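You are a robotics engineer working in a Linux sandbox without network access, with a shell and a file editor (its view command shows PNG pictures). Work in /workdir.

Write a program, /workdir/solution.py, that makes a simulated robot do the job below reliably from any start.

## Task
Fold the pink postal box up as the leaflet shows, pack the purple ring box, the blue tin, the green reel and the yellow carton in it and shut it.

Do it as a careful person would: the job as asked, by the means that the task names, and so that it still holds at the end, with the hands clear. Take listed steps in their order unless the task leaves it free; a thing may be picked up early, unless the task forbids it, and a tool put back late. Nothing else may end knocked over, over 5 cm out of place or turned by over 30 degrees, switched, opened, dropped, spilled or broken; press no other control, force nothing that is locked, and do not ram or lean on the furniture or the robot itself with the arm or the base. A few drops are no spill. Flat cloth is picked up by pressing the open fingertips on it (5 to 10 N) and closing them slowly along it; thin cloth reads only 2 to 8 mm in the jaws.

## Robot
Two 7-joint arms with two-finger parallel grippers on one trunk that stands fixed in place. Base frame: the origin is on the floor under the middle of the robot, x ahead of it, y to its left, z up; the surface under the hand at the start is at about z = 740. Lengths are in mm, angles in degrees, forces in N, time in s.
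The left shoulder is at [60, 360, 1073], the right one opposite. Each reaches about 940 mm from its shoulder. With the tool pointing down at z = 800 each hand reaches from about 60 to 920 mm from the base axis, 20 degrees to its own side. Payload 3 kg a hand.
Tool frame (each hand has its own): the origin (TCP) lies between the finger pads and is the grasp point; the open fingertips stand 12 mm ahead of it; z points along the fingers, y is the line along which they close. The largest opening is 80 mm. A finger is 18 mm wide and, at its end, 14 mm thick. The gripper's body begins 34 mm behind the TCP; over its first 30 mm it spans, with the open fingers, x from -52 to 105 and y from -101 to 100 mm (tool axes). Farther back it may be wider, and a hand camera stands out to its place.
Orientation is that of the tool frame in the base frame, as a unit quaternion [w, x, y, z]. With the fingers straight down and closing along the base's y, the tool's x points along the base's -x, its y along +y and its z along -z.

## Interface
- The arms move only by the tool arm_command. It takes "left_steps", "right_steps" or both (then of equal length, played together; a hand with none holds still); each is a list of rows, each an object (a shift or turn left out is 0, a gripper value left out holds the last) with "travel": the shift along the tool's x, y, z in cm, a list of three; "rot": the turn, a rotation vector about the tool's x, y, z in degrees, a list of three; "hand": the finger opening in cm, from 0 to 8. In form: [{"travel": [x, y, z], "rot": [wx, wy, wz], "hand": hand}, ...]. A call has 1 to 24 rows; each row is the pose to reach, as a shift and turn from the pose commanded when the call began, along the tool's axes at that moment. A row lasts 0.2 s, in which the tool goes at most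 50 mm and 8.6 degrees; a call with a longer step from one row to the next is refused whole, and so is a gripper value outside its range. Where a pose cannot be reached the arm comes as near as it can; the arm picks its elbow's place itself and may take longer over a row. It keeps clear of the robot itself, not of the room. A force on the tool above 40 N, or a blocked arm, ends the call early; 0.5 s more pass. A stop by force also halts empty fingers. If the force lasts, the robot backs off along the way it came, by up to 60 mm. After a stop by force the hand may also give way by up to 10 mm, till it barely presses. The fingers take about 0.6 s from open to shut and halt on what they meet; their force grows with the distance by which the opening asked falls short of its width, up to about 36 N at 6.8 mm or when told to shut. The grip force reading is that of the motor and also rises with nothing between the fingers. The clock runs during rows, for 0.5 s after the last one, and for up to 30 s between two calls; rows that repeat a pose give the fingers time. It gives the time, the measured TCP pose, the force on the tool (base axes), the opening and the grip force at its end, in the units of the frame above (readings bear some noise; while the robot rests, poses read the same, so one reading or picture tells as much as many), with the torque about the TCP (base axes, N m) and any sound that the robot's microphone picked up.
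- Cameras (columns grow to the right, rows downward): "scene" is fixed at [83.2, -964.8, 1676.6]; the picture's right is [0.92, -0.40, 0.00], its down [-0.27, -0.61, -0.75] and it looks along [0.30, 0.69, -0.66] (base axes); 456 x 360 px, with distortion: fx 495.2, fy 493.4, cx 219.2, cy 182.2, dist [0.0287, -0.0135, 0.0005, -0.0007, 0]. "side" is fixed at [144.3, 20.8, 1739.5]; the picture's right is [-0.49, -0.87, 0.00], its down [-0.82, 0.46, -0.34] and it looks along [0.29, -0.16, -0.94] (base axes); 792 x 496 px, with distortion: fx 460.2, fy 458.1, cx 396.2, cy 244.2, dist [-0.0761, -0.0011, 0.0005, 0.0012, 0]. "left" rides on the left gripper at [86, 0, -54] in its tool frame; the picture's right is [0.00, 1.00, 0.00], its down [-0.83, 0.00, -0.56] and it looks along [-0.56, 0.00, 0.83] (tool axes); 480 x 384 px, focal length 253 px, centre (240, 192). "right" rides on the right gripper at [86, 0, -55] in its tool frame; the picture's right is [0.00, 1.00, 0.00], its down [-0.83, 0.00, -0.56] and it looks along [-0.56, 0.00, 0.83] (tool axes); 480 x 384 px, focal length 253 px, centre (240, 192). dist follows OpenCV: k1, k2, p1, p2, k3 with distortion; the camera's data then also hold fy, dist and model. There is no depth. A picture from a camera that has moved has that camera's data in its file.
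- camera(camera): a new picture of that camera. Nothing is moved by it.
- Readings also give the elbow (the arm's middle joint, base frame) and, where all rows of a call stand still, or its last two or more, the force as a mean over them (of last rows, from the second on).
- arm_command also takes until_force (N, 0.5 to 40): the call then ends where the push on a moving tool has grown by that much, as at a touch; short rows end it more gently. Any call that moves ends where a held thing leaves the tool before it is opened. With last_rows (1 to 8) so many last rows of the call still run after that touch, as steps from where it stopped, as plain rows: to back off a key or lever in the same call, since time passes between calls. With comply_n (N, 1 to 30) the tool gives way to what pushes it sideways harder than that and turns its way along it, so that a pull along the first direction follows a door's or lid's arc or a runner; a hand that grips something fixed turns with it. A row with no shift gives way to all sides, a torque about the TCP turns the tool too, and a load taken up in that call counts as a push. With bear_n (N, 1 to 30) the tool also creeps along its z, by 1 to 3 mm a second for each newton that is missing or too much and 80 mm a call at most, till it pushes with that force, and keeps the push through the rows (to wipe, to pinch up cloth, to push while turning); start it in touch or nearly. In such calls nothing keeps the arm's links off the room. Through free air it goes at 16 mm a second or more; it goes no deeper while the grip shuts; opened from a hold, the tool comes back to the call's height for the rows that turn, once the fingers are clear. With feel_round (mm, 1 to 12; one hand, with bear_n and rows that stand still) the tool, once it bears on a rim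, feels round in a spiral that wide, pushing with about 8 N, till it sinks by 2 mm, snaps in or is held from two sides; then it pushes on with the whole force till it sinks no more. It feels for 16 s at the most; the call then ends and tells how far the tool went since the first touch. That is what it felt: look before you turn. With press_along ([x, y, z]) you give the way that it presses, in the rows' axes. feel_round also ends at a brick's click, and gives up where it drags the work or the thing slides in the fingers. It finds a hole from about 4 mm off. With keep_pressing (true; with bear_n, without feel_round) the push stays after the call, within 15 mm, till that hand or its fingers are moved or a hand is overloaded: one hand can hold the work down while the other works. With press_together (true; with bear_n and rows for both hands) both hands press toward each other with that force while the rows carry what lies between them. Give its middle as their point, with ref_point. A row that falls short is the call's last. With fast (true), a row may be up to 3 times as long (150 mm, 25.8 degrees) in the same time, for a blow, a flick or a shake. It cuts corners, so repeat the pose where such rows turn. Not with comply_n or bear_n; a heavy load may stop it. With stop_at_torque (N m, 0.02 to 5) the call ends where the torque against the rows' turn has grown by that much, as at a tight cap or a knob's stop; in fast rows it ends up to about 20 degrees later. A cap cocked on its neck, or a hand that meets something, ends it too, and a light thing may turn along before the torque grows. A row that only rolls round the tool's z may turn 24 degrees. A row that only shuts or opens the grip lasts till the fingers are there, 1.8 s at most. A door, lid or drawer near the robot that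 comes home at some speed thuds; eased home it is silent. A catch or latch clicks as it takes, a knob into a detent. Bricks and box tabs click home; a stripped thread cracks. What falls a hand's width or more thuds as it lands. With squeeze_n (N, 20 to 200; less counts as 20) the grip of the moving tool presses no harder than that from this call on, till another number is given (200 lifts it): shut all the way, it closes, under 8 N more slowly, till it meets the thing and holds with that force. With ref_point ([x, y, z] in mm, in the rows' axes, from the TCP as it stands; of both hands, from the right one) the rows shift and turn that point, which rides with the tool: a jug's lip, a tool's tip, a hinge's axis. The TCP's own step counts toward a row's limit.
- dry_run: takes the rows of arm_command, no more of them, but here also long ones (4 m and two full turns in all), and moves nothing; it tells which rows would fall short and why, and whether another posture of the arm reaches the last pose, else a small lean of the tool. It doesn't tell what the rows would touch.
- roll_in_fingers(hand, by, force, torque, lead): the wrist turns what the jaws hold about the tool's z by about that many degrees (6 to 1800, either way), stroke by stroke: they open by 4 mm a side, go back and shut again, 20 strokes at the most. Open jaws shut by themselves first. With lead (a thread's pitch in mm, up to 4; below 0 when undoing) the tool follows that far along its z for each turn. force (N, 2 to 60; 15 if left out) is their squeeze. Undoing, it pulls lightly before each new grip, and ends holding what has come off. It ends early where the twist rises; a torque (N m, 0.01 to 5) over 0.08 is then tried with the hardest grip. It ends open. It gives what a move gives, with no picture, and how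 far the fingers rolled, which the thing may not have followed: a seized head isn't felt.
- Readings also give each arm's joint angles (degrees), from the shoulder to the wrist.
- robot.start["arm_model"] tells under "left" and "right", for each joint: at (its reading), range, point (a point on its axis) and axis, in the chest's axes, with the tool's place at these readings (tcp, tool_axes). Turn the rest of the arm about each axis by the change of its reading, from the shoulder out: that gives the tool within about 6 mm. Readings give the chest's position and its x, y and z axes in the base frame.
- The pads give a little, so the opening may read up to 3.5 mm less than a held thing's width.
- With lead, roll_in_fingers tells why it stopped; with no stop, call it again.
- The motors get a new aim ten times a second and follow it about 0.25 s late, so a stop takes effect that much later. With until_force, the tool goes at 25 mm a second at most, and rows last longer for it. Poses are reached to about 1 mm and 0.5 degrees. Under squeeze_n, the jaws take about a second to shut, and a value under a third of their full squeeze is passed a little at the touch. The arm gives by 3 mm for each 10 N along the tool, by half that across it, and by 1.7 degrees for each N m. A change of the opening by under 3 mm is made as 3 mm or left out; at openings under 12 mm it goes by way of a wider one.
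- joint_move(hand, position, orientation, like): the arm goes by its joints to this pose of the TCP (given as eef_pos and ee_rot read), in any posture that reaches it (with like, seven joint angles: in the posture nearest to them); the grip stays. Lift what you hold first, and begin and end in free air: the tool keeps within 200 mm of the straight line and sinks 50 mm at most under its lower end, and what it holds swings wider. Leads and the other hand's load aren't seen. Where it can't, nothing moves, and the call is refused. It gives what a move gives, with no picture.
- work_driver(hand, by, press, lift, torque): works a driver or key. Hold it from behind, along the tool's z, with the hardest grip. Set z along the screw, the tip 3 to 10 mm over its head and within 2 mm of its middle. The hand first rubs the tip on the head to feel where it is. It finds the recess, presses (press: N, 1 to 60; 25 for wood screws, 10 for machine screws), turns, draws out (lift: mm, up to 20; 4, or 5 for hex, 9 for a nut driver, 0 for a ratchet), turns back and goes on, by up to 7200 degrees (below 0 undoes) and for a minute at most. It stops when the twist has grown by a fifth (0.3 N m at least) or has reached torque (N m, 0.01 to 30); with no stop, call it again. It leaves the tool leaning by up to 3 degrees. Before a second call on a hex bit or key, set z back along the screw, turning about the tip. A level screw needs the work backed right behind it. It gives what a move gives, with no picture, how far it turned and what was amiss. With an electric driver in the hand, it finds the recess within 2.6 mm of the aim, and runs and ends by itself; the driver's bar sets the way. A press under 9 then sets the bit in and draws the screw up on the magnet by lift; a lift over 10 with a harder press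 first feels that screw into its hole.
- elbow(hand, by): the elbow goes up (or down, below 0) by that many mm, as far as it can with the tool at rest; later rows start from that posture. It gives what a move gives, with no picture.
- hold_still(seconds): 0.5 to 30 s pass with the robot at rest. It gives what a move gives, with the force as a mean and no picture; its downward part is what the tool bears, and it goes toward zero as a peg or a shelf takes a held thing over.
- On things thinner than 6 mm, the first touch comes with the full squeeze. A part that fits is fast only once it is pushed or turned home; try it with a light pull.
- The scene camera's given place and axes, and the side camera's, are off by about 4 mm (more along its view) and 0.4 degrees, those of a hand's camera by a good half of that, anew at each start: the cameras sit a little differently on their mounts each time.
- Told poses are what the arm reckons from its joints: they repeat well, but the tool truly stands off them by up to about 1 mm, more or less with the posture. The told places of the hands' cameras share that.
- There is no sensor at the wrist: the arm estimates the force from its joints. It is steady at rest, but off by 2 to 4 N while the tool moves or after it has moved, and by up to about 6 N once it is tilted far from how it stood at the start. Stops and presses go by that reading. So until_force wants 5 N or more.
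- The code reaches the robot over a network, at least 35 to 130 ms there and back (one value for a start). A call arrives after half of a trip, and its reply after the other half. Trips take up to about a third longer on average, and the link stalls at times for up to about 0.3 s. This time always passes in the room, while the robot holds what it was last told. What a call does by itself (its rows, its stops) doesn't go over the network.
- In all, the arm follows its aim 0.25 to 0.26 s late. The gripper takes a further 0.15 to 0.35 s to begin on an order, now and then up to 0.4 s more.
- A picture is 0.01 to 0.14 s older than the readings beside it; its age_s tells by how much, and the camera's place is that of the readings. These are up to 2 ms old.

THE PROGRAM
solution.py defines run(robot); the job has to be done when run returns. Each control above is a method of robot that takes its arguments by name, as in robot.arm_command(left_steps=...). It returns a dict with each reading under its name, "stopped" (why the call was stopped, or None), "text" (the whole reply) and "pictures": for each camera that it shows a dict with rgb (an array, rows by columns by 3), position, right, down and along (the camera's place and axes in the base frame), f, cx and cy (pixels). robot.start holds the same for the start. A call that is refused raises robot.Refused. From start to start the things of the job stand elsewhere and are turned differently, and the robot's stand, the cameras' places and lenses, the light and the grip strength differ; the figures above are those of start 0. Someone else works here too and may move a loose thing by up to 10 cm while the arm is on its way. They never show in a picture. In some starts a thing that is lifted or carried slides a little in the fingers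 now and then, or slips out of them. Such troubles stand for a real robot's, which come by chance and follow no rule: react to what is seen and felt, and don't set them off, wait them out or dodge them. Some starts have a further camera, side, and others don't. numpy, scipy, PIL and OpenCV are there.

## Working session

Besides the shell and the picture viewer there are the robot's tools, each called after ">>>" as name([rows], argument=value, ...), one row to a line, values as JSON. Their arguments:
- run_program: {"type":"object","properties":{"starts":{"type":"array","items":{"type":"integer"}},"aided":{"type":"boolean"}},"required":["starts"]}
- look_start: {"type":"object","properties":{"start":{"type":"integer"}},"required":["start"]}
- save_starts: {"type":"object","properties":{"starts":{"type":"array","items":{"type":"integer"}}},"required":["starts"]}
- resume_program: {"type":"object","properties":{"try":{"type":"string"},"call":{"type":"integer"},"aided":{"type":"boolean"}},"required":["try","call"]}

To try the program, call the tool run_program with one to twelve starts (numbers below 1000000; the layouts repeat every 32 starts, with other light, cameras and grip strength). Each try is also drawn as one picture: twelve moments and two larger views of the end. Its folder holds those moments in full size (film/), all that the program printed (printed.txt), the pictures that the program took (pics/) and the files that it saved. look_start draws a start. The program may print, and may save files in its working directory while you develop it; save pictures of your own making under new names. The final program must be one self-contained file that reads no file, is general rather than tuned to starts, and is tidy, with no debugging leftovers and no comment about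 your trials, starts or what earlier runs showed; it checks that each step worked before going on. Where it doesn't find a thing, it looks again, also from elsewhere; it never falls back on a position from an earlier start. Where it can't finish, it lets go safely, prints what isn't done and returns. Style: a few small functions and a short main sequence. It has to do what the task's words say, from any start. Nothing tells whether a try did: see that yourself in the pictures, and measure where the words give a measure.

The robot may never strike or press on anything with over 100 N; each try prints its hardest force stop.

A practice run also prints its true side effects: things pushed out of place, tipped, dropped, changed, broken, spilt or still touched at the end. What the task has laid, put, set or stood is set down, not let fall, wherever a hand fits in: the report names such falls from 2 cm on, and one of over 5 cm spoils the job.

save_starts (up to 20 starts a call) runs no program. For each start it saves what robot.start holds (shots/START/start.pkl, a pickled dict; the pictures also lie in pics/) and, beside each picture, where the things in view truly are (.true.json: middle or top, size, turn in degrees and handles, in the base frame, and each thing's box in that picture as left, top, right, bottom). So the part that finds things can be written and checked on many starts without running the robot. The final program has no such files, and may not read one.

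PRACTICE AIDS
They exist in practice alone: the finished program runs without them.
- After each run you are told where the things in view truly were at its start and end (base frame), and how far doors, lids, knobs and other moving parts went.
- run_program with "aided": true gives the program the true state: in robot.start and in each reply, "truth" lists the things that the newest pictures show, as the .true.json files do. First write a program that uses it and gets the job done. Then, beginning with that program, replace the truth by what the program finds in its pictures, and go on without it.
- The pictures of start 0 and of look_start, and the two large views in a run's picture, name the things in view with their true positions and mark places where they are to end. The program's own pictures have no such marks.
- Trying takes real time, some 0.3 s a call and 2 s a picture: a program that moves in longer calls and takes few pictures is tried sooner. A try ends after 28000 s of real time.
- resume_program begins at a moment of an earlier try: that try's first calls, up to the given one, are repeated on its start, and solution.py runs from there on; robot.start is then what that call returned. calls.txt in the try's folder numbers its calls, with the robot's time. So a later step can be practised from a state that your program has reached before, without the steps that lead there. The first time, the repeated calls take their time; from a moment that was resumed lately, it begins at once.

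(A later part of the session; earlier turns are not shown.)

```bash
cd /workdir && cat src/a_motion.py src/c_fold.py
```

```text
"""Folds the pink postal box as its leaflet shows, packs the four things in it and shuts it.

Box axes: origin on the table under the middle of the base, x to the box's right, y toward the lid, z up.
Lengths are in mm, angles in degrees.
"""
import re
from collections import namedtuple
from contextlib import suppress

import cv2
import numpy as np
from scipy.optimize import least_squares
from scipy.spatial.transform import Rotation

TABLE = 740.0
DEPTH = 460.0                                 # free depth of the table, from its edge to the leaflet
MIDDLE = -40.0                                # y of the line on which the box is worked
SAFE = 185.0                                  # fingertip height that clears the open lid
HAND = {-1: 'left', 1: 'right'}               # the hand on each x side of a box that faces the robot
TIP = (0, 0, 12)                              # tool points: the middle of the fingertips,
TOE, HEEL = (9, 0, 12), (-9, 0, 12)           # and their edges toward and away from the camera
X, Y, Z = np.eye(3)
Thing = namedtuple('Thing', 'hue size corner slot')
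THINGS = {'ring box': Thing(275, (42, 42, 30), 5, (-36, 33)),
          'tin': Thing(225, (45, 45, 23), 22.5, (36, 31)),
          'reel': Thing(135, (44, 44, 20), 22, (-36, -15)),
          'carton': Thing(50, (50, 36, 22), 1, (36, -15))}
Way = namedtuple('Way', 'p R grip speed', defaults=(None, None))


class Trouble(Exception):
    """A step went otherwise than planned."""


class OutOfReach(Trouble):
    """An arm fell short of a pose."""


# ---------------------------------------------------------------- poses and moves

def turn(axis, degrees):
    return Rotation.from_rotvec(np.radians(degrees) * np.asarray(axis, float)).as_matrix()


def wrap(degrees, period=360.0):
    return (degrees + period / 2) % period - period / 2


def polar(degrees):
    return np.array([np.cos(np.radians(degrees)), np.sin(np.radians(degrees))])


def attitude(heading, lean=0, roll=0):
    """Fingers down, camera toward heading, the hand leaning toward its camera."""
    return turn(Z, heading - 180) @ np.diag([-1.0, 1.0, -1.0]) @ turn(Y, -lean) @ turn(X, roll)


class Frame:
    """Axes that lie on the table."""

    def __init__(self, x, y, yaw=0.0):
        self.origin, self.yaw, self.R = np.array([x, y, TABLE]), yaw, turn(Z, yaw)

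    def at(self, x, y, z=0.0):
        return self.origin + self.R @ [x, y, z]

    def sub(self, x, y, yaw=0.0):
        return Frame(*self.at(x, y)[:2], self.yaw + yaw)

    def pose(self, point, heading, lean=0, roll=0, part=TIP, grip=None, speed=None):
        """The pose that puts a point of the tool at a point of this frame."""
        R = self.R @ attitude(heading, lean, roll)
        return Way(self.at(*point) - R @ part, R, grip, speed)

    def swung(self, way, y, degrees, **changes):
        """A pose turned about the line along x that lies on the table at y; above 0 the front rises."""
        hinge, R = self.at(0, y, 1.5), turn(-self.R[:, 0], degrees)
        return way._replace(p=hinge + R @ (way.p - hinge), R=R @ way.R, **changes)


def shifted(way, by, **changes):
    return way._replace(p=way.p + by, **changes)


def from_shoulder(point):
    return np.hypot(point[0] - 60, abs(point[1]) - 360)


def leeway(poses):
    """The distance between the hands, less what an arm is drawn in or stretched out too far."""
    strain = sum(max(abs(from_shoulder(way.p) - 550) - 170, 0) for way in poses.values())
    return np.linalg.norm(poses['left'].p[:2] - poses['right'].p[:2]) - 20 * strain


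class Arms:
    """Plays lists of poses on one or both arms."""

    def __init__(self, robot):
        self.robot, self.reply, self.clicks = robot, robot.start, 0
        self.aim = {hand: self.measured(hand) for hand in HAND.values()}

    def measured(self, hand):
        w, x, y, z = self.reply[hand + '_ee_rot']
        return Way(np.array(self.reply[hand + '_eef_pos'], float), Rotation.from_quat([x, y, z, w]).as_matrix())

    def opening(self, hand):
        return self.reply[hand + '_opening']

    def rows(self, ways):
        """Cuts the ways into rows that are short enough, the hands keeping in step."""
        rows, last = [], self.aim
        for goals in ways:
            spins = {h: Rotation.from_matrix(last[h].R.T @ w.R).as_rotvec() for h, w in goals.items()}
            count = max(max(np.linalg.norm(w.p - last[h].p) / (w.speed or 45), np.linalg.norm(spins[h]) / np.radians(8))
                        for h, w in goals.items())
            count = max(1, int(np.ceil(count - 1e-6)))
            rows += [{h: w._replace(p=last[h].p + (w.p - last[h].p) * k, R=last[h].R @ turn(spins[h], np.degrees(k)))
                      for h, w in goals.items()} for k in np.arange(1, count + 1) / count]
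            last = goals
        return rows

    def step(self, hand, way):
        p, R = self.aim[hand][:2]
        step = {'travel': ((way.p - p) @ R / 10).tolist(),
                'rot': np.degrees(Rotation.from_matrix(R.T @ way.R).as_rotvec()).tolist()}
        return step if way.grip is None else {**step, 'hand': float(np.clip(way.grip, 0, 80)) / 10}

    def move(self, left=(), right=(), loose=False, **options):
        """Returns whether it ended at a touch. With loose, what is in the jaws may give way."""
        lists = {h: w for h, w in (('left', left), ('right', right)) if len(w)}
        todo = [{h: w[min(i, len(w) - 1)] for h, w in lists.items()} for i in range(max(len(left), len(right)))]
        while todo:
            todo = self.rows(todo)
            rows, todo = todo[:24], todo[24:]
            steps = {h + '_steps': [self.step(h, row[h]) for row in rows] for h in lists}
            self.reply = self.robot.arm_command(**steps, **options)
            self.clicks += self.reply['text'].count('click')
            stop, short = self.reply['stopped'], 'out of reach' in self.reply['text']
            for h in lists:
                self.aim[h] = self.measured(h) if stop or short else Way(*rows[-1][h][:2])
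            if stop and loose and 'left the tool' in stop:
                todo = rows[min(int(re.search(r'row (\d+)', stop).group(1)), len(rows) - 1):] + todo
            elif stop and 'until_force' in options and 'left the tool' not in stop:
                return True
            elif stop:
                raise Trouble(stop)
            elif short and max(np.linalg.norm(self.aim[h].p - rows[-1][h].p) for h in lists) > 4:
                raise OutOfReach('a pose is out of reach')
        return False

    def grip(self, hand, opening, **options):
        self.move(**{hand: [self.aim[hand]._replace(grip=opening)] * 2}, loose=True, **options)
        return self.opening(hand)

    def wait(self, seconds):
        self.reply = self.robot.hold_still(seconds=seconds)

    def straighten(self, hand):
        """Brings back an elbow that has swung to the side, where it may meet the wall or the other arm."""
        j = self.reply[hand + '_joint angles']
        like = [j[0] + j[2], j[1] * polar(j[2])[0], 0, j[3], 0, j[5], j[6]]
        self.reply = self.robot.joint_move(hand=hand, position=self.reply[hand + '_eef_pos'],
                                           orientation=self.reply[hand + '_ee_rot'], like=like)
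        self.aim[hand] = self.measured(hand)

    def travel(self, height=SAFE, speed=None, **goals):
        """Up, across and down. The wrists turn the way that their range allows, at the end that has more leeway."""
        raised = lambda way: shifted(way, Z * max(0, TABLE + height + 12 - way.p[2]), speed=speed)
        for hand in goals:
            if abs(self.reply[hand + '_joint angles'][2]) > 20:
                with suppress(OutOfReach, self.robot.Refused):
                    self.move(**{h: [raised(self.aim[h])] for h in goals})
                    self.straighten(hand)
        early, ways = leeway({**self.aim, **goals}) < leeway(self.aim), {}
        for hand, goal in goals.items():
            up, over, middle = raised(self.aim[hand]), raised(goal), 135 if hand == 'left' else 225
            a, b = (wrap(np.degrees(np.arctan2(w.R[1, 1], w.R[0, 1])) + 90 - middle) for w in (up, goal))
            end, own = (up, a) if early else (over, b)
            turning = [Way(end.p, turn(Z, heading - own) @ end.R, goal.grip, speed) for heading in (a, (a + b) / 2, b)]
            ways[hand] = [up, *turning, over, goal]
        try:
            self.move(**ways)
        except OutOfReach:
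            self.move(**{hand: way[-2:] for hand, way in ways.items()})


def aside(side):
    """Where a hand waits while the other one works."""
    return Frame(480, MIDDLE - 310 * side).pose((0, 0, 250), 180 + 30 * side, grip=80)


def let_go(arms, hand, opening=24):
    arms.grip(hand, opening)
    with suppress(OutOfReach):
        arms.move(**{hand: [shifted(arms.aim[hand], -60 * arms.aim[hand].R[:, 2], speed=15)]})


def withdraw(arms):
    """Sets down what a hand carries, lets go of the box and draws back."""
    for hand in HAND.values():
        opening = arms.opening(hand)
        if opening > 25 and arms.reply[hand + '_gripper_force'] > 12:
            arms.move(**{hand: [shifted(arms.aim[hand], Z * (TABLE + 12 - arms.aim[hand].p[2]), speed=5)]}, until_force=7)
        if arms.aim[hand].p[2] < TABLE + SAFE:
            let_go(arms, hand, max(opening + 9, 24) if opening > 1 else 0)

# ---------------------------------------------------------------- folding

def outward(side):
    return 90 - 90 * side


def hold_down(frame, point, heading, lean, grip):
    """Hover pose and way down of open fingertips that hold flat card on the table with about 20 N."""
    hover, *down = (frame.pose((*point, z), heading, lean, part=TOE, grip=grip, speed=v)
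                    for z, v in ((90, None), (20, 20), (8, 6), (-6, 3)))
    return hover, down


def slide(arms, points, frames):
    """Shut fingers press on points of the flat blank and take it through the frames."""
    heading = 180 - wrap(frames[-1].yaw - frames[0].yaw) / 2 - frames[0].yaw
    at = lambda frame, hand, z, speed=None: frame.pose((*points[hand], z), heading, grip=0, speed=speed)
    arms.travel(**{HAND[s]: at(frames[0], HAND[s], 20) if HAND[s] in points else aside(s) for s in HAND})
    arms.move(**{hand: [at(frames[0], hand, 8, 6), at(frames[0], hand, 1, 3)] for hand in points})
    arms.move(**{hand: [at(f, hand, 1, 5) for f in (frames[0], frames[0], *frames, frames[-1])] for hand in points}, bear_n=14)
    arms.move(**{hand: [at(frames[-1], hand, 30, 8)] for hand in points})
    arms.aim.update({hand: arms.measured(hand) for hand in points})


def slide_blank(arms, frame, goal):
    """One stroke toward the goal. To turn the blank both hands press on small panels, which pivot easily."""
    middle, pivot = frame.sub(0, 53), goal.sub(0, 20)
    spin, pivot = wrap(goal.yaw - frame.yaw), Frame(*pivot.origin[:2], frame.yaw)
    if np.linalg.norm(middle.origin - pivot.origin) > 70:
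        return slide(arms, {HAND[side_of(middle)]: (0, 53)}, [frame, pivot.sub(0, -53)])
    strokes = []
    for pair in (((-118, 88), (118, 88)), ((0, -137), (0, 250)), ((-118, -91), (108, 185)), ((118, -91), (-108, 185))):
        for left, right in (pair, pair[::-1]):
            slant = wrap(frame.yaw + np.degrees(np.arctan2(*np.subtract(left, right)[::-1])) - 90)
            part = np.clip(spin, -45 - slant, 45 - slant)
            if abs(slant) < 50:
                strokes.append((abs(spin - part) + abs(slant) / 20, part, {'left': left, 'right': right}))
    _, part, points = min(strokes, key=lambda stroke: stroke[0])
    turned = [pivot.sub(0, 0, a).sub(0, -53) for a in np.linspace(0, part, 2 + int(abs(part) / 5))]
    slide(arms, points, [frame] + turned * int(abs(part) > 10) + [goal] * int(part == spin))


def lift_edge(arms, hand, hinge, length, camera, holder):
    """A finger's flank lifts the flat panel along hinge's x by its edge, then gets under it and raises it further."""
    other = 'left' if hand == 'right' else 'right'
    at = lambda x, z, roll=0, speed=None: hinge.pose((x, 0, z), 90 * camera, 0, -camera * (3 + roll),
                                                     (0, -14 * camera, 12), 0, speed)
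    hover, down = holder
    arms.travel(**{hand: at(length + 6.5, 90), other: hover})
    arms.move(**{hand: [at(length + 6.5, z, speed=v) for z, v in ((20, 20), (5, 8), (-1, 3))], other: down})
    first = [at((length - 6) * polar(a)[0], (length - 3) * polar(a)[1], np.clip(a - 12, 0, 9), 2) for a in range(5, 46, 5)]
    second = [at((length - 5) * polar(a)[0], max(length * polar(a)[1] - 9, 0), speed=3) for a in range(15, 56, 10)]
    arms.move(**{hand: [at(length - 6, -1, speed=3), *first, at(length + 12, 28, 9, 8), at(length + 12, 8, speed=10),
                        at(length + 6.5, 0, speed=4), *second, at(length + 10, 28, speed=8), at(length + 10, 80)]})
    arms.move(**{other: [hover._replace(speed=20)]})


def lift_side(arms, frame, side):
    holder = hold_down(frame, (-50 * side, 0), outward(-side), 17, 80)
    lift_edge(arms, HAND[side], frame.sub(96.5 * side, 0, outward(side)), 43, -side, holder)


def sweep_point(angle, length, radius):
    """Where a fingertip's edge stands, from a hinge, to hold its panel at an angle."""
    c, s = polar(angle)
    if angle <= 90:
        return (length - 4) * c + 1.5 * s, 0, np.clip(length * s - 8, 1.5, radius)
    return radius * c + 1.5 * s, 0, max(1.5 + radius * s - 1.5 * c, 1.5)


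def crease(arms, side, holder, finger, length, radius, top, hold):
    """While the other hand holds the box down, a finger sweeps a lifted panel to top, and lets it spring back."""
    hand, other, (hover, down) = HAND[side], HAND[-side], holder
    sweep = lambda angles, speed: [finger(sweep_point(a, length, radius), a, speed) for a in angles]
    arms.travel(**{hand: finger((length + 10, 0, 70), 0, None), other: hover})
    arms.move(**{hand: [finger((length + 10, 0, z), 0, v) for z, v in ((15, 20), (8, 6), (1.5, 3))], other: down})
    arms.move(**{hand: sweep([15, 25, 35, 45, 60, 75, *np.linspace(90, top, 5)], 5)})
    arms.wait(hold)
    arms.move(**{hand: sweep(np.linspace(top, 50, 6), 10) + [finger((length + 5, 0, 80), 0, 20)]})
    arms.move(**{other: [hover._replace(speed=20)]})


def heel_at(hinge):
    return lambda point, angle, speed: hinge.pose(point, 0, np.interp(angle, (135, 150), (0, 10)), 0, HEEL, 0, speed)


def crease_side(arms, frame, side, top):
    holder = hold_down(frame, (-62 * side, 0), outward(-side), 10, 60)
    crease(arms, side, holder, heel_at(frame.sub(96.5 * side, 0, outward(side))), 43, 30, top, 10)


FINGERS = np.array([(x, s * y, z) for x in (-9, 9) for s in (-1, 1) for y, z in ((14, 0), (23, -34))])


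def ear_pose(frame, side, wall, end, angle, clear=0, speed=None):
    """Shut fingers behind the foot of an ear (end -1 front, 1 back) that is folded by angle on its wall."""
    c, s = polar(np.interp(angle, (0, 60), (wall, 82)))
    up, out, along = np.array([side * c, 0, s]), np.array([side * s, 0, -c]), end * Y
    c, s = polar(angle)
    ear, face = along * c - out * s, out * c + along * s
    heading = outward(side) + side * end * np.interp(angle, (0, 70, 90, 150), (0, 70, 70, 0))
    lean = np.interp(angle, (0, 45, 90, 110), (15, 10, 3, 0))
    flank = max(-FINGERS @ attitude(heading, lean).T @ face)
    point = ((96.5 * side, 63.5 * end, 1.5) + ear * np.interp(angle, (90, 155), (36, 29)) + up * 10
             + face * (1.5 + flank + clear))
    return frame.pose(point, heading, lean, grip=0, speed=speed)


def fold_ears(arms, frame, side, ends, walls):
    """One hand holds the box by the opposite wall; the other folds the ears of a side well past square."""
    hand, at = HAND[side], lambda *pose: ear_pose(frame, side, walls[side], *pose)
    over = lambda end: shifted(at(end, 0, 10), frame.R @ (22 * side, 0, 70))
    arms.travel(**{hand: over(ends[0])})
    arms.straighten(hand)
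    pinch_side(arms, frame, -side, 0, 0, walls[-side], splay=12)
    for end in ends:
        arms.move(**{hand: [over(end), at(end, 0, 10, 20),
                            *(at(end, a, 0, 9) for a in np.linspace(0, 157, 14))]})
        arms.wait(4)
        arms.move(**{hand: [*(at(end, a, 0, 14) for a in np.linspace(157, 80, 5)), shifted(at(end, 80, 3, 30), frame.R @ (40 * side, 0, 60))]})
    let_go(arms, HAND[-side])


def square_sides(arms, frame):
    at = lambda s, x, z, speed=None: frame.pose((s * x, 0, z), outward(s), part=HEEL, grip=0, speed=speed)
    arms.travel(**{HAND[s]: at(s, 122, 25) for s in HAND})
    arms.move(**{HAND[s]: [at(s, 98, 25, 5), at(s, 98, 25), at(s, 122, 25, 10)] for s in HAND})


def pinch_side(arms, frame, side, y, lean, angle=90, tilt=0, splay=0):
    """A hand takes its side wall, which stands at angle; returns the pose in which it holds it, splayed by splay."""
    hand = HAND[side]
    held = frame.pose((side * (96.5 + 18.5 * polar(splay)[1]), y, 20), 90, lean, side * splay)
    out = frame.R[:, 0] * side * 30 * polar(angle + splay)[0]
    down = frame.swung(shifted(held, out), 66.5, tilt, grip=24, speed=15)
    arms.travel(**{hand: shifted(down, -60 * down.R[:, 2], speed=None)})
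    arms.move(**{hand: [down, frame.swung(held, 66.5, tilt, speed=5)]})
    if not 1 < arms.grip(hand, 0, squeeze_n=200) < 5:
        raise Trouble('the side wall is not in the fingers')
    return held


def tip_forward(arms, frame, held):
    """Tips the tray onto its front, so that the table starts the front wall's crease."""
    arms.move(left=[frame.swung(held, -66.5, -a, speed=15) for a in (*range(0, 46, 5), 45, 45, 45, *range(40, -1, -5))])


def astride(frame, outer, inner, speed=3):
    """The tips of the open fingers on either side of the front wall, each at its y and z."""
    gap, rise = np.subtract(inner, outer)
    return frame.pose((56, *np.add(inner, outer) / 2), 0, 0, np.degrees(np.arctan2(rise, gap)), grip=np.hypot(gap, rise), speed=speed)


def sweep_front(arms, frame):
    """The right hand's far finger takes the lifted front wall up by its edge, then bends the inner wall over."""
    sweep = [frame.pose((56, y, z), 0, part=(0, -36, 12), grip=44, speed=6) for y, z in (
        (-174, 21), (-174, 12), (-158, 12), (-152, 27), (-141, 45), (-122, 66), (-98, 79), (-72, 85), (-48, 85), (-30, 75), (-22, 63), (-21, 52))]
    arms.travel(right=sweep[0]._replace(speed=None))
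    arms.move(right=sweep[1:])


def gather_front(arms, frame):
    """The right hand pushes up a front wall that has sprung back with the inner wall bent over."""
    arms.travel(right=astride(frame, -115, -35, 100, None))
    arms.move(right=[astride(frame, *p, 6) for p in ((-115, -35, 28), (-69, 11, 28), (-69, 11, 52), (-72, -23, 52))])


def pinch_front(arms, frame):
    """The right hand brings the inner wall down and pinches it to the front wall."""
    down = (((-96, 51), (-36, 51)), ((-94, 37), (-36, 51)), ((-70, 38), (-38, 50)), ((-70, 33), (-40, 39)), ((-70, 29), (-43, 29)),
            ((-72, 19), (-34, 14)))
    shut = (((-72, 15), (-41, 11)), ((-71, 13.5), (-47, 11)), ((-69, 12.5), (-53, 12)), ((-68, 12), (-58, 12)))
    arms.move(right=[astride(frame, *p) for p in down], loose=True)
    for _ in range(5):
        arms.move(right=[astride(frame, *p) for p in shut], loose=True)
        if arms.grip('right', 0, squeeze_n=200) < 10.5:
            return
    raise Trouble('the inner wall does not go down')


def seat_tabs(arms, frame):
    """Both hands bear down on the wall, harder each time, till the tabs click into their slots."""
    top = lambda z, speed=None: frame.pose((-72, -62, z), 180, 12, grip=0, speed=speed)
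    pinch = lambda z, grip=None: frame.pose((56, -63, z), 0, grip=grip, speed=3)
    arms.move(left=[top(80)] * 3 + [top(54, 8)])
    before = arms.clicks
    for depth in (35, 32, 30):
        arms.move(left=[top(depth, 2)] * 4, right=[pinch(3, 0)] * 4, loose=True, squeeze_n=20)
        arms.grip('right', 14)
        arms.move(left=[top(54, 5)], right=[pinch(13)])
        if arms.clicks > before:
            break
        arms.grip('right', 0, squeeze_n=200)
    arms.move(left=[top(70, 8)], right=[pinch(13, 14 if arms.clicks > before else 80)] * 2, loose=True)
    arms.move(right=[pinch(70)._replace(speed=8)])


def carry(arms, frame, goal, held):
    """Slides the tray by its pinched wall until frame lies at goal."""
    spin, ways = wrap(goal.yaw - frame.yaw), []
    for k in np.linspace(0, 1, 2 + int(abs(spin) / 6)):
        R = turn(Z, spin * k)
        origin = frame.origin + (goal.origin - frame.origin) * k
        ways.append(Way(origin + R @ (held.p - frame.origin) + 0.5 * Z, R @ held.R, speed=12))
    arms.move(left=ways + [shifted(ways[-1], -0.5 * Z)])
    return shifted(ways[-1], -0.5 * Z, speed=None)


def crease_back(arms, start, frame):
    """Brings the tray to frame, tips it onto its back wall and leaves it propped up, the lid flat on the table."""
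    arms.travel(right=aside(1))
    held = carry(arms, start, frame, pinch_side(arms, start, -1, -15, -np.interp(frame.origin[0], (420, 500), (24, 36))))
    arms.move(left=[frame.swung(held, 66.5, a, speed=15) for a in range(0, 89, 8)])
    arms.wait(3)
    arms.move(left=[frame.swung(held, 66.5, a, speed=15) for a in (80, 72, 64, 56, 48, 43)])
    hover, down = hold_down(frame, (65, 198), 0, 17, 20)
    arms.travel(right=hover)
    arms.move(right=down)
    let_go(arms, 'left')
    arms.move(right=[down[-1], down[-2]._replace(speed=3), hover._replace(speed=20)])


def lift_flap(arms, frame):
    lift_edge(arms, 'right', frame.sub(52, 233, 90), 35, -1, hold_down(frame, (-55, 172), 180, 18, 80))


def crease_flap(arms, frame, top):
    """The flap is creased short of square: its spring against the inner wall keeps the lid shut."""
    hinge = frame.sub(45, 233, 90)
    pad = lambda point, _, speed: hinge.pose(np.maximum(point, (-99, 0, 4)), 270, 12, 0, (9, -25, 12), 50, speed)
    crease(arms, 1, hold_down(frame, (-45, 155), 180, 18, 30), pad, 35, 22, top, 2)


def lift_wing(arms, frame, side):
    holder = hold_down(frame, (-50 * side, 178), outward(-side), 10, 50)
    lift_edge(arms, HAND[side], frame.sub(92 * side, 183, outward(side)), 36, side, holder)


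def crease_wing(arms, frame, side, top):
    holder = hold_down(frame, (-45 * side, 178), outward(-side), 8, 50)
    crease(arms, side, holder, heel_at(frame.sub(92 * side, 183, outward(side))), 36, 24, top, 2)


def stand_tray(arms, frame, tilt, edge):
    """Rocks the propped-up tray back onto its base, well inside the table's edge."""
    arms.travel(right=aside(1))
    held = pinch_side(arms, frame, -1, 0, -np.interp(frame.origin[0], (420, 500), (13, 20)), tilt=tilt)
    arms.move(left=[frame.swung(held, 66.5, a, speed=10) for a in np.linspace(tilt, 0, 7)])
    if frame.origin[0] < edge + 50:
        carry(arms, frame, Frame(edge + 70, MIDDLE, -90), held)
    let_go(arms, 'left')


# ---------------------------------------------------------------- shutting

def turn_tray(arms, frame, goal):
    arms.travel(right=aside(1))
    carry(arms, frame, goal, pinch_side(arms, frame, -1, 0, -20))
    let_go(arms, 'left')


def lid_pose(frame, angle, speed):
    """One finger on the outside of the lid, swung by angle from lying flat; the other ends up behind the back wall."""
    hinge = (66.5, 1.5) + 43 * polar(min(angle, 90))
    radius = 101 if angle <= 90 else np.interp(angle, (90, 120, 157, 180), (101, 80, 76, 71))
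    y, z = hinge + radius * polar(angle) + (1.5 + 7 * abs(polar(angle - 153)[1])) * polar(angle - 90)
    return frame.pose((62, y, z), 180, 0, 27, (0, -45, 12), 76, speed)


def shut_lid(arms, frame, angle):
    """The left hand swings the lid over; the right one keeps the box from sliding, then tucks the flap in."""
    stop = lambda y, z, speed: frame.pose((35, y, z), 270, 43, part=HEEL, grip=80, speed=speed)
    tuck = lambda y, z, speed: frame.pose((118, y, z), 270, 30, part=HEEL, grip=80, speed=speed)
    swing = [lid_pose(frame, a, 10) for a in (angle, *(a for a in (45, 60, 75, 90, 105, 120, 135, 147, 157) if a > angle))]
    arms.travel(left=shifted(swing[0], 25 * frame.R[:, 1], speed=25), right=stop(-85, 60, None))
    arms.move(right=[stop(-80, 40, 10), stop(-68.5, 40, 3)])
    arms.move(left=swing)
    arms.move(right=[stop(-105, 42, 8), tuck(-105, 50, 15), tuck(-95, 86, 15), tuck(-70, 82, 6), tuck(-45, 68, 3)])
    arms.move(left=[lid_pose(frame, 172, 2)], right=[tuck(-46, 58, 2)])
    arms.move(right=[tuck(-85, 64, 4), tuck(-170, 90, 25)])
    arms.move(left=[lid_pose(frame, a, 2) for a in (178, 182)])
    arms.wait(8)
    arms.move(left=[lid_pose(frame, 177, 2), shifted(lid_pose(frame, 177, 8), frame.R @ (0, 25, 50))])
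```

```bash
cd /workdir && cat src/d_pack.py src/e_job.py src/t_spy.py
```

```text
# ---------------------------------------------------------------- packing

def side_of(place):
    return -1 if place.origin[1] > MIDDLE else 1


def lean_at(place):
    """How far the nearer hand has to lean toward the robot, or away from it, to get at a place."""
    return np.interp(from_shoulder(place.origin), (315, 375, 745, 820), (-20, 0, 0, 25))


def grasp(name, places, either_way):
    """The frame of a grasp that keeps the fingers clear of the other things, and the width that it takes."""
    place, (length, width, _) = places[name], THINGS[name].size
    turns = range(0, 360, 15 if 2 * THINGS[name].corner == width else 90)
    grasps = [(place.sub(0, 0, a), length if a % 180 else width) for a in turns if either_way or length == width or a % 180]

    def merit(option):
        room = min([60] + [np.linalg.norm(option[0].at(0, y) - other.origin)
                           for y in (-45, 45) for other in places.values() if other is not place])
        return room - (wrap(option[0].yaw - 180 - 10 * side_of(place)) / 18) ** 2
    return max(grasps, key=merit)


def approach(arms, eyes, name, either_way):
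    """Brings the nearer hand over a thing, following it if it has been moved; returns the hand and its grasp."""
    for _ in range(4):
        place = eyes.places[name]
        side, (start, _) = side_of(place), grasp(name, eyes.places, either_way)
        views = eyes.views(**{HAND[side]: start.pose((0, 0, 110), 0, lean_at(place), grip=80)}, waiting=-side)
        if not eyes.spot(views, name):
            eyes.search([name])
        elif np.linalg.norm(eyes.places[name].origin - place.origin) < 12:
            return HAND[side], *grasp(name, eyes.places, either_way)
    raise Trouble('I cannot get over the ' + name)


def pick_up(arms, hand, start, width, floor, lean):
    at = lambda z, speed, grip=None: start.pose((0, 0, z), 0, lean, grip=grip, speed=speed)
    arms.move(**{hand: [at(55, 25, width + (14 if floor else 24))]})
    if arms.move(**{hand: [at(floor + 5 + abs(lean) / 7, 5)]}, until_force=8):
        raise Trouble('a finger landed on something')
    if abs(arms.grip(hand, 0, squeeze_n=20) - width) > 5:
        raise Trouble('the thing is not in the fingers')


def set_down(arms, hand, route, floor, lean):
    """Carries a thing low along a route and lowers it by touch at the end; returns whether it got to the floor."""
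    at = lambda frame, z, speed: frame.pose((0, 0, z + abs(lean) / 7), 0, lean, speed=speed)
    for frame, height in route:
        arms.travel(height, 30, **{hand: at(frame, height, 30)})
    arms.move(**{hand: [at(frame, floor + 12, 5), at(frame, floor + 3.5, 2)]}, until_force=7)
    return arms.measured(hand).p[2] < at(frame, floor + 19, None).p[2]


def clearance(place, blank, bench):
    """How far a place is from where the blank will be slid, turned and folded."""
    gaps = [abs(place.origin[1] - MIDDLE) - 255]
    for k in np.linspace(0.2, 1, 5):
        x, y, _ = (place.origin - (1 - k) * blank.at(0, 53) - k * bench.at(0, 20)) @ blank.R
        gaps.append(np.hypot(max(abs(x) - 140, 0), max(abs(y) - 215, 0)))
    return min(gaps)


def park(arms, eyes, name):
    """Moves a thing to a free place beside the room that the folding needs."""
    hand, start, width = approach(arms, eyes, name, True)

    def merit(spot):
        room = [110, 35 + clearance(spot, eyes.frame, bench(eyes)), 35 + clearance(spot, eyes.frame, eyes.frame.sub(0, 33))]
        room += [np.linalg.norm(spot.origin - place.origin) for other, place in eyes.places.items() if other != name]
        return min(room) - np.linalg.norm(spot.origin - start.origin) / 50
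    side = -1 if hand == 'left' else 1
    spot = max((Frame(max(eyes.edge + 70, 450) + x, MIDDLE - side * y, 180) for x in range(0, 201, 50) for y in (325, 385)), key=merit)
    pick_up(arms, hand, start, width, 0, lean_at(start))
    set_down(arms, hand, [(spot.sub(0, 0, 0 if width == THINGS[name].size[0] else 90 * side), 45)], 0, lean_at(start))
    let_go(arms, hand, width + 9)
    eyes.places[name] = spot


def put_in(arms, eyes, name):
    """Puts a thing in its place in the box, or back where it was if that place is blocked."""
    if abs(lean_at(eyes.places[name])) > 5:
        return park(arms, eyes, name)
    hand, start, width = approach(arms, eyes, name, False)
    frame, (x, y) = eyes.frame, THINGS[name].slot
    across, along, _ = (start.origin - frame.origin) @ frame.R
    floor = 3 * (abs(across) < 95 and abs(along) < 65)
    route = [(start, 45), *[(frame.sub(np.sign(across) * 240, y, 270), 45)] * int(abs(across) > 240), (frame.sub(x, y, 270), 62)]
    pick_up(arms, hand, start, width, floor, 0)
    if not set_down(arms, hand, route[1:], 3, 0):
        set_down(arms, hand, [(frame, 62) for frame, _ in route[-2::-1]], floor, 0)
    let_go(arms, hand, width + 9)


# ---------------------------------------------------------------- the job

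PROPPED = {'base': 39, 'back': 0}


def bench(eyes):
    """Where the blank is folded."""
    return Frame(np.clip(eyes.edge + 175, 486, 630), MIDDLE, -90)


def lies_at(eyes, goal, distance):
    return np.linalg.norm(eyes.frame.origin - goal.origin) < distance and abs(wrap(eyes.frame.yaw - goal.yaw)) < 4


def placed(frame):
    return {'x': frame.origin[0], 'y': frame.origin[1], 'yaw': frame.yaw}


def repeat(arms, action, look, done, tries=3):
    """Acts and looks till the pictures show it done."""
    for attempt in range(tries + 1):
        if done():
            return
        if attempt < tries:
            try:
                action()
            except Trouble as trouble:
                print('Drawing back:', trouble)
                withdraw(arms)
            look()
    raise Trouble(f'it is not right after {tries} tries')


def fold(arms, eyes, action, expected, least):
    """Repeats an action till the first of the hinges that it works on stands at the least angle."""
    name = next(iter(expected))
    repeat(arms, action, lambda: eyes.look(expected), lambda: eyes.box[name] >= least)


def make_room(arms, eyes):
    eyes.survey()
    for name in THINGS:
        repeat(arms, lambda: park(arms, eyes, name), lambda: eyes.search([name]),
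               lambda: clearance(eyes.places[name], eyes.frame, bench(eyes)) > 38 and abs(lean_at(eyes.places[name])) < 5, 4)


def place_blank(arms, eyes):
    eyes.look()
    for _ in range(3):
        repeat(arms, lambda: slide_blank(arms, eyes.frame, bench(eyes)), lambda: eyes.look(placed(bench(eyes)), True),
               lambda: lies_at(eyes, bench(eyes), 12), 8)
        if eyes.calibrate() and lies_at(eyes, bench(eyes), 16):
            return
    raise Trouble('the views of the blank disagree')


def fold_sides(arms, eyes):
    for side, hand in HAND.items():
        fold(arms, eyes, lambda: lift_side(arms, eyes.frame, side), {hand + ' side': 22}, 12)
    for side, hand in HAND.items():
        fold(arms, eyes, lambda: crease_side(arms, eyes.frame, side, 134), {hand + ' side': 78}, 70)


def tuck_ears(arms, eyes):
    walls = lambda: {side: eyes.box[hand + ' side'] for side, hand in HAND.items()}
    for side, hand in HAND.items():
        ears = {-1: hand + ' front ear', 1: hand + ' back ear'}
        open_ends = lambda: [end for end, ear in ears.items() if eyes.box[ear] < 75]
        repeat(arms, lambda: fold_ears(arms, eyes.frame, side, open_ends(), walls()),
               lambda: eyes.look({'left side': 76, 'right side': 76, **dict.fromkeys(ears.values(), 88)}), lambda: not open_ends())
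    fold(arms, eyes, lambda: square_sides(arms, eyes.frame), {'right side': 78, 'left side': 78}, 75)


def fold_front(arms, eyes):
    def roll():
        frame = eyes.frame
        arms.travel(right=aside(1))
        held = pinch_side(arms, frame, -1, 25, 15, eyes.box['left side'])
        if eyes.box['front'] < 12:
            tip_forward(arms, frame, held)
        (sweep_front if eyes.box['top'] + eyes.box['inner'] < 75 else gather_front)(arms, frame)
        pinch_front(arms, frame)
        let_go(arms, 'left')
        seat_tabs(arms, frame)
    fold(arms, eyes, roll, {'front': 90, 'top': 85, 'inner': 95, 'left side': 89, 'right side': 89}, 82)
    eyes.box.update({'front': 89.5, 'top': 85, 'inner': 95, 'left side': 89.5, 'right side': 89.5})


def fold_back(arms, eyes):
    goal = Frame(np.interp(eyes.edge, (300, 380, 460), (420, 500, 516)), MIDDLE, -90)

    def tip():
        if eyes.box['base'] > 8:
            stand_tray(arms, eyes.frame, eyes.box['base'], eyes.edge)
            eyes.look({'base': 0, 'back': eyes.box['base']})
        crease_back(arms, eyes.frame, goal)
    repeat(arms, tip, lambda: eyes.look({**PROPPED, **placed(goal)}),
           lambda: eyes.box['base'] > 27 and lies_at(eyes, goal, 25))
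    eyes.box['back'] = 0


def fold_on_lid(arms, eyes, action, name, angle, least):
    """Folds a part of the lid, which has to lie flat on the table for it."""
    fold(arms, eyes, lambda: (fold_back(arms, eyes), action(eyes.frame)), {name: angle, **PROPPED}, least)


def fold_flap(arms, eyes):
    tops = iter((128, 134, 140))
    fold_on_lid(arms, eyes, lambda frame: lift_flap(arms, frame), 'flap', 22, 12)
    fold_on_lid(arms, eyes, lambda frame: crease_flap(arms, frame, next(tops)), 'flap', 64, 56)


def fold_wings(arms, eyes):
    for side, hand in HAND.items():
        fold_on_lid(arms, eyes, lambda frame: lift_wing(arms, frame, side), hand + ' wing', 22, 12)
    for side, hand in HAND.items():
        fold_on_lid(arms, eyes, lambda frame: crease_wing(arms, frame, side, 172), hand + ' wing', 94, 87)


def pack(arms, eyes):
    def packed(name):
        return np.linalg.norm(eyes.places[name].origin - eyes.frame.at(*THINGS[name].slot)) < 8

    def look(name):
        eyes.look({'back': eyes.box['back']})
        peek = eyes.frame.pose((-10, 40, 150), 270, -15, grip=80)
        if not eyes.spot(eyes.views(left=peek, waiting=1), name):
            eyes.search([name])
    repeat(arms, lambda: stand_tray(arms, eyes.frame, eyes.box['base'], eyes.edge), lambda: eyes.look({'base': 0, 'back': 37}),
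           lambda: eyes.box['base'] < 6)
    eyes.box['base'] = 0
    for name in THINGS:
        repeat(arms, lambda: put_in(arms, eyes, name), lambda: look(name), lambda: packed(name), 5)


def shut(arms, eyes):
    goal = Frame(max(eyes.edge + 115, 500), MIDDLE, 0)

    def close():
        repeat(arms, lambda: turn_tray(arms, eyes.frame, goal), lambda: eyes.look({'back': 37, **placed(goal)}),
               lambda: lies_at(eyes, goal, 30))
        shut_lid(arms, eyes.frame, eyes.box['back'])
    repeat(arms, close, lambda: eyes.look({'back': 88, 'lid': 93, 'flap': 85}),
           lambda: eyes.box['back'] > 82 and eyes.box['back'] + eyes.box['lid'] > 177)


STEPS = {'make room': make_room, 'lay the blank square': place_blank, 'fold the sides': fold_sides,
         'fold the ears': tuck_ears, 'roll the front wall': fold_front, 'fold the back wall': fold_back,
         'fold the flap': fold_flap, 'fold the wings': fold_wings, 'pack the things': pack, 'shut the lid': shut}


def run(robot):
    arms = Arms(robot)
    eyes, todo = Eyes(arms), list(STEPS)
    try:
        while todo:
            STEPS[todo[0]](arms, eyes)
            todo.pop(0)
        print('The box is folded, packed and shut.')
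    except (Trouble, robot.Refused) as trouble:
        print(f'Not done: {", ".join(todo)} ({trouble}).')
        with suppress(Trouble, robot.Refused):
            withdraw(arms)

np.set_printoptions(suppress=True,linewidth=200,precision=1)
import pickle,traceback
T={}; LOG=[]; JL=[]
class Spy:
    def __init__(s,r): s.r=r; s.start=r.start; s.Refused=r.Refused; s.n=0; s.pics=[]
    def __getattr__(s,n):
        def f(**k):
            r=getattr(s.r,n)(**k); s.n+=1
            ex=[l for l in r['text'].split('\n') if l.strip() and not l.startswith(('time','left_','right_','chest','stops so','left joints','right joints','hardest'))] if n=='arm_command' else []
            ex=[l for l in ex if 'as much as was asked' not in l and 'bear_n' not in k and not('until_force' in k and 'limit' not in l and 'left the' not in l)]
            if n!='camera':
                JL.append((s.n,n,r['left_eef_pos'],r['left_joint angles'],r['left_elbow'],r['right_eef_pos'],r['right_joint angles'],r['right_elbow']))
                if r['left_elbow'][1]>425 or r['right_elbow'][1]<-470: print(' #%d'%s.n,'elbows',r['left_elbow'][1],r['right_elbow'][1])
            else: pickle.dump(JL,open('joints.pkl','wb'))
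            if ex and 'click' not in ex[0] and 'Drawing' not in ex[0]: print(' #%d'%s.n,re.sub(r'\(the readings.*|; the commanded.*','',' | '.join(ex))[:130])
            for t in r.get('truth') or []: T[t['name'].replace('pink postal box','').strip() or 'box']=dict(t,n=s.n)
            return r
        return f
TN={'back':'back wall','flap':'lid flap','front':'front wall','top':'wall top','inner':'inner wall','left wing':'left lid wing','right wing':'right lid wing'}
LONG={'ring box':'purple ring box','tin':'blue tin','reel':'green reel','carton':'yellow carton'}
SH=lambda k:''.join(w[0] for w in k.split()) if ' ' in k else k
def truth_box(N):
    if 'box' not in N: return {}
    tilt=N['box']['tilt']; b={k:N[TN.get(k,k)]['now']-(tilt if k=='back' else 0) for k in PANELS if 'now' in N.get(TN.get(k,k),{})}; b['base']=tilt
    P=[];Q=[]
    for n,q in (('box',(0,0)),('left side',(-96.5,0)),('right side',(96.5,0)),('front wall',(0,-66.5)),('back wall',(0,66.5))):
        if n in N: P.append(N[n].get('pivot',N[n]['centre'])); Q.append(q)
    if len(P)>1:
        P=np.array(P)[:,:2];Q=np.array(Q,float); Q[:,1]=66.5+(Q[:,1]-66.5)*np.cos(np.radians(tilt)); p=P-P.mean(0); q=Q-Q.mean(0)
        b['yaw']=np.degrees(np.arctan2((q[:,0]*p[:,1]-q[:,1]*p[:,0]).sum(),(p*q).sum())); b['x'],b['y']=P.mean(0)-turn(Z,b['yaw'])[:2,:2]@Q.mean(0)
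    return b
_look,_views,_spot,_fit,_cal=Eyes.look,Eyes.views,Eyes.spot,fit_box,Eyes.calibrate
Q=[]
def fit_box(*a): r=_fit(*a); Q.append(r[1]); return r
def views(self,waiting=None,**poses):
    v=_views(self,waiting,**poses); n=self.arms.robot.n
    LOG.append(([f.name for f in traceback.extract_stack()][-5:-1],n,list(poses),{k:t for k,t in T.items() if t['n']>n-len(poses)},dict(edge=self.edge,box=dict(self.box or {}),mounts={h:m.copy() for h,m in self.mounts.items()},places={k:(*p.origin[:2],p.yaw) for k,p in self.places.items()})))
    pickle.dump(LOG,open('views.pkl','wb')); return v
def look(self,expected=(),*a):
    Q.clear()
    try: return _look(self,expected,*a)
    finally:
        b=self.box; t=truth_box(LOG[-1][3]); n=self.arms.robot.n
        s='#%d %d %d %d'%(n,round(b['x']),round(b['y']),round(wrap(b['yaw'])))
        if 'x' in t:
            e=(b['x']-t['x'],b['y']-t['y'],wrap(b['yaw']-t['yaw']))
            if np.hypot(*e[:2])>1.8 or abs(e[2])>.9: s+=' ERR %.1f %.1f %.1f'%e
        if min(Q)<.86: s+=' q'+','.join('%.2f'%q for q in Q)
        for k in PANELS:
            bad=k in t and abs(b[k]-t[k])>3.5
            if bad and (k in expected or abs(b[k]-t[k])>7): s+=' %s%d/%d'%(SH(k),round(b[k]),round(t[k]))
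            elif k in expected and abs(b[k]-look.A.get(k,0))>2.5: s+=' %s%d'%(SH(k),round(b[k]))
        look.A=dict(b); stage=[f.name for f in traceback.extract_stack() if f.name in STAGE][:1]
        open('log.txt','a').write(s+' '+' '.join(stage)+'\n'); COUNT[stage[0] if stage else '']=COUNT.get(stage[0] if stage else '',0)+1
        if 'ERR' in s and not all(b[k]==0 for k in PANELS) or len(Q)>1 or re.search(r' (?!top|inner)[a-z]+-?\d+/',s): print(s)
        pickle.dump(dict(edge=self.edge,box=self.box,mounts=self.mounts,places={k:(*p.origin[:2],p.yaw) for k,p in self.places.items()}),open('state%d.pkl'%n,'wb'))
look.A={}; COUNT={}; STAGE=[f.__name__ for f in STEPS.values()]
def spot(self,views,name):
    ok=_spot(self,views,name); t=T.get(LONG[name])
    if ok and t and t['n']>self.arms.robot.n-2:
        e=self.places[name].origin[:2]-t['centre'][:2]
        if np.hypot(*e)>(3 if len(views)==1 else 6): print(' #%d'%self.arms.robot.n,name,'off',e)
    elif not ok: print(' #%d'%self.arms.robot.n,name,'unseen')
    return ok
Eyes.look,Eyes.views,Eyes.spot=look,views,spot
_run=run
def run(robot): _run(Spy(robot)); print(list(COUNT.values()))
def revive(robot,state):
    arms=Arms(Spy(robot)); eyes=Eyes(arms); s=pickle.load(open(state,'rb')) if isinstance(state,str) else state
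    eyes.edge,eyes.box=s['edge'],s['box']; eyes.places={k:Frame(*p) for k,p in s['places'].items()}
    for h in eyes.mounts: eyes.mounts[h][:]=s['mounts'][h]
    return arms,eyes
```

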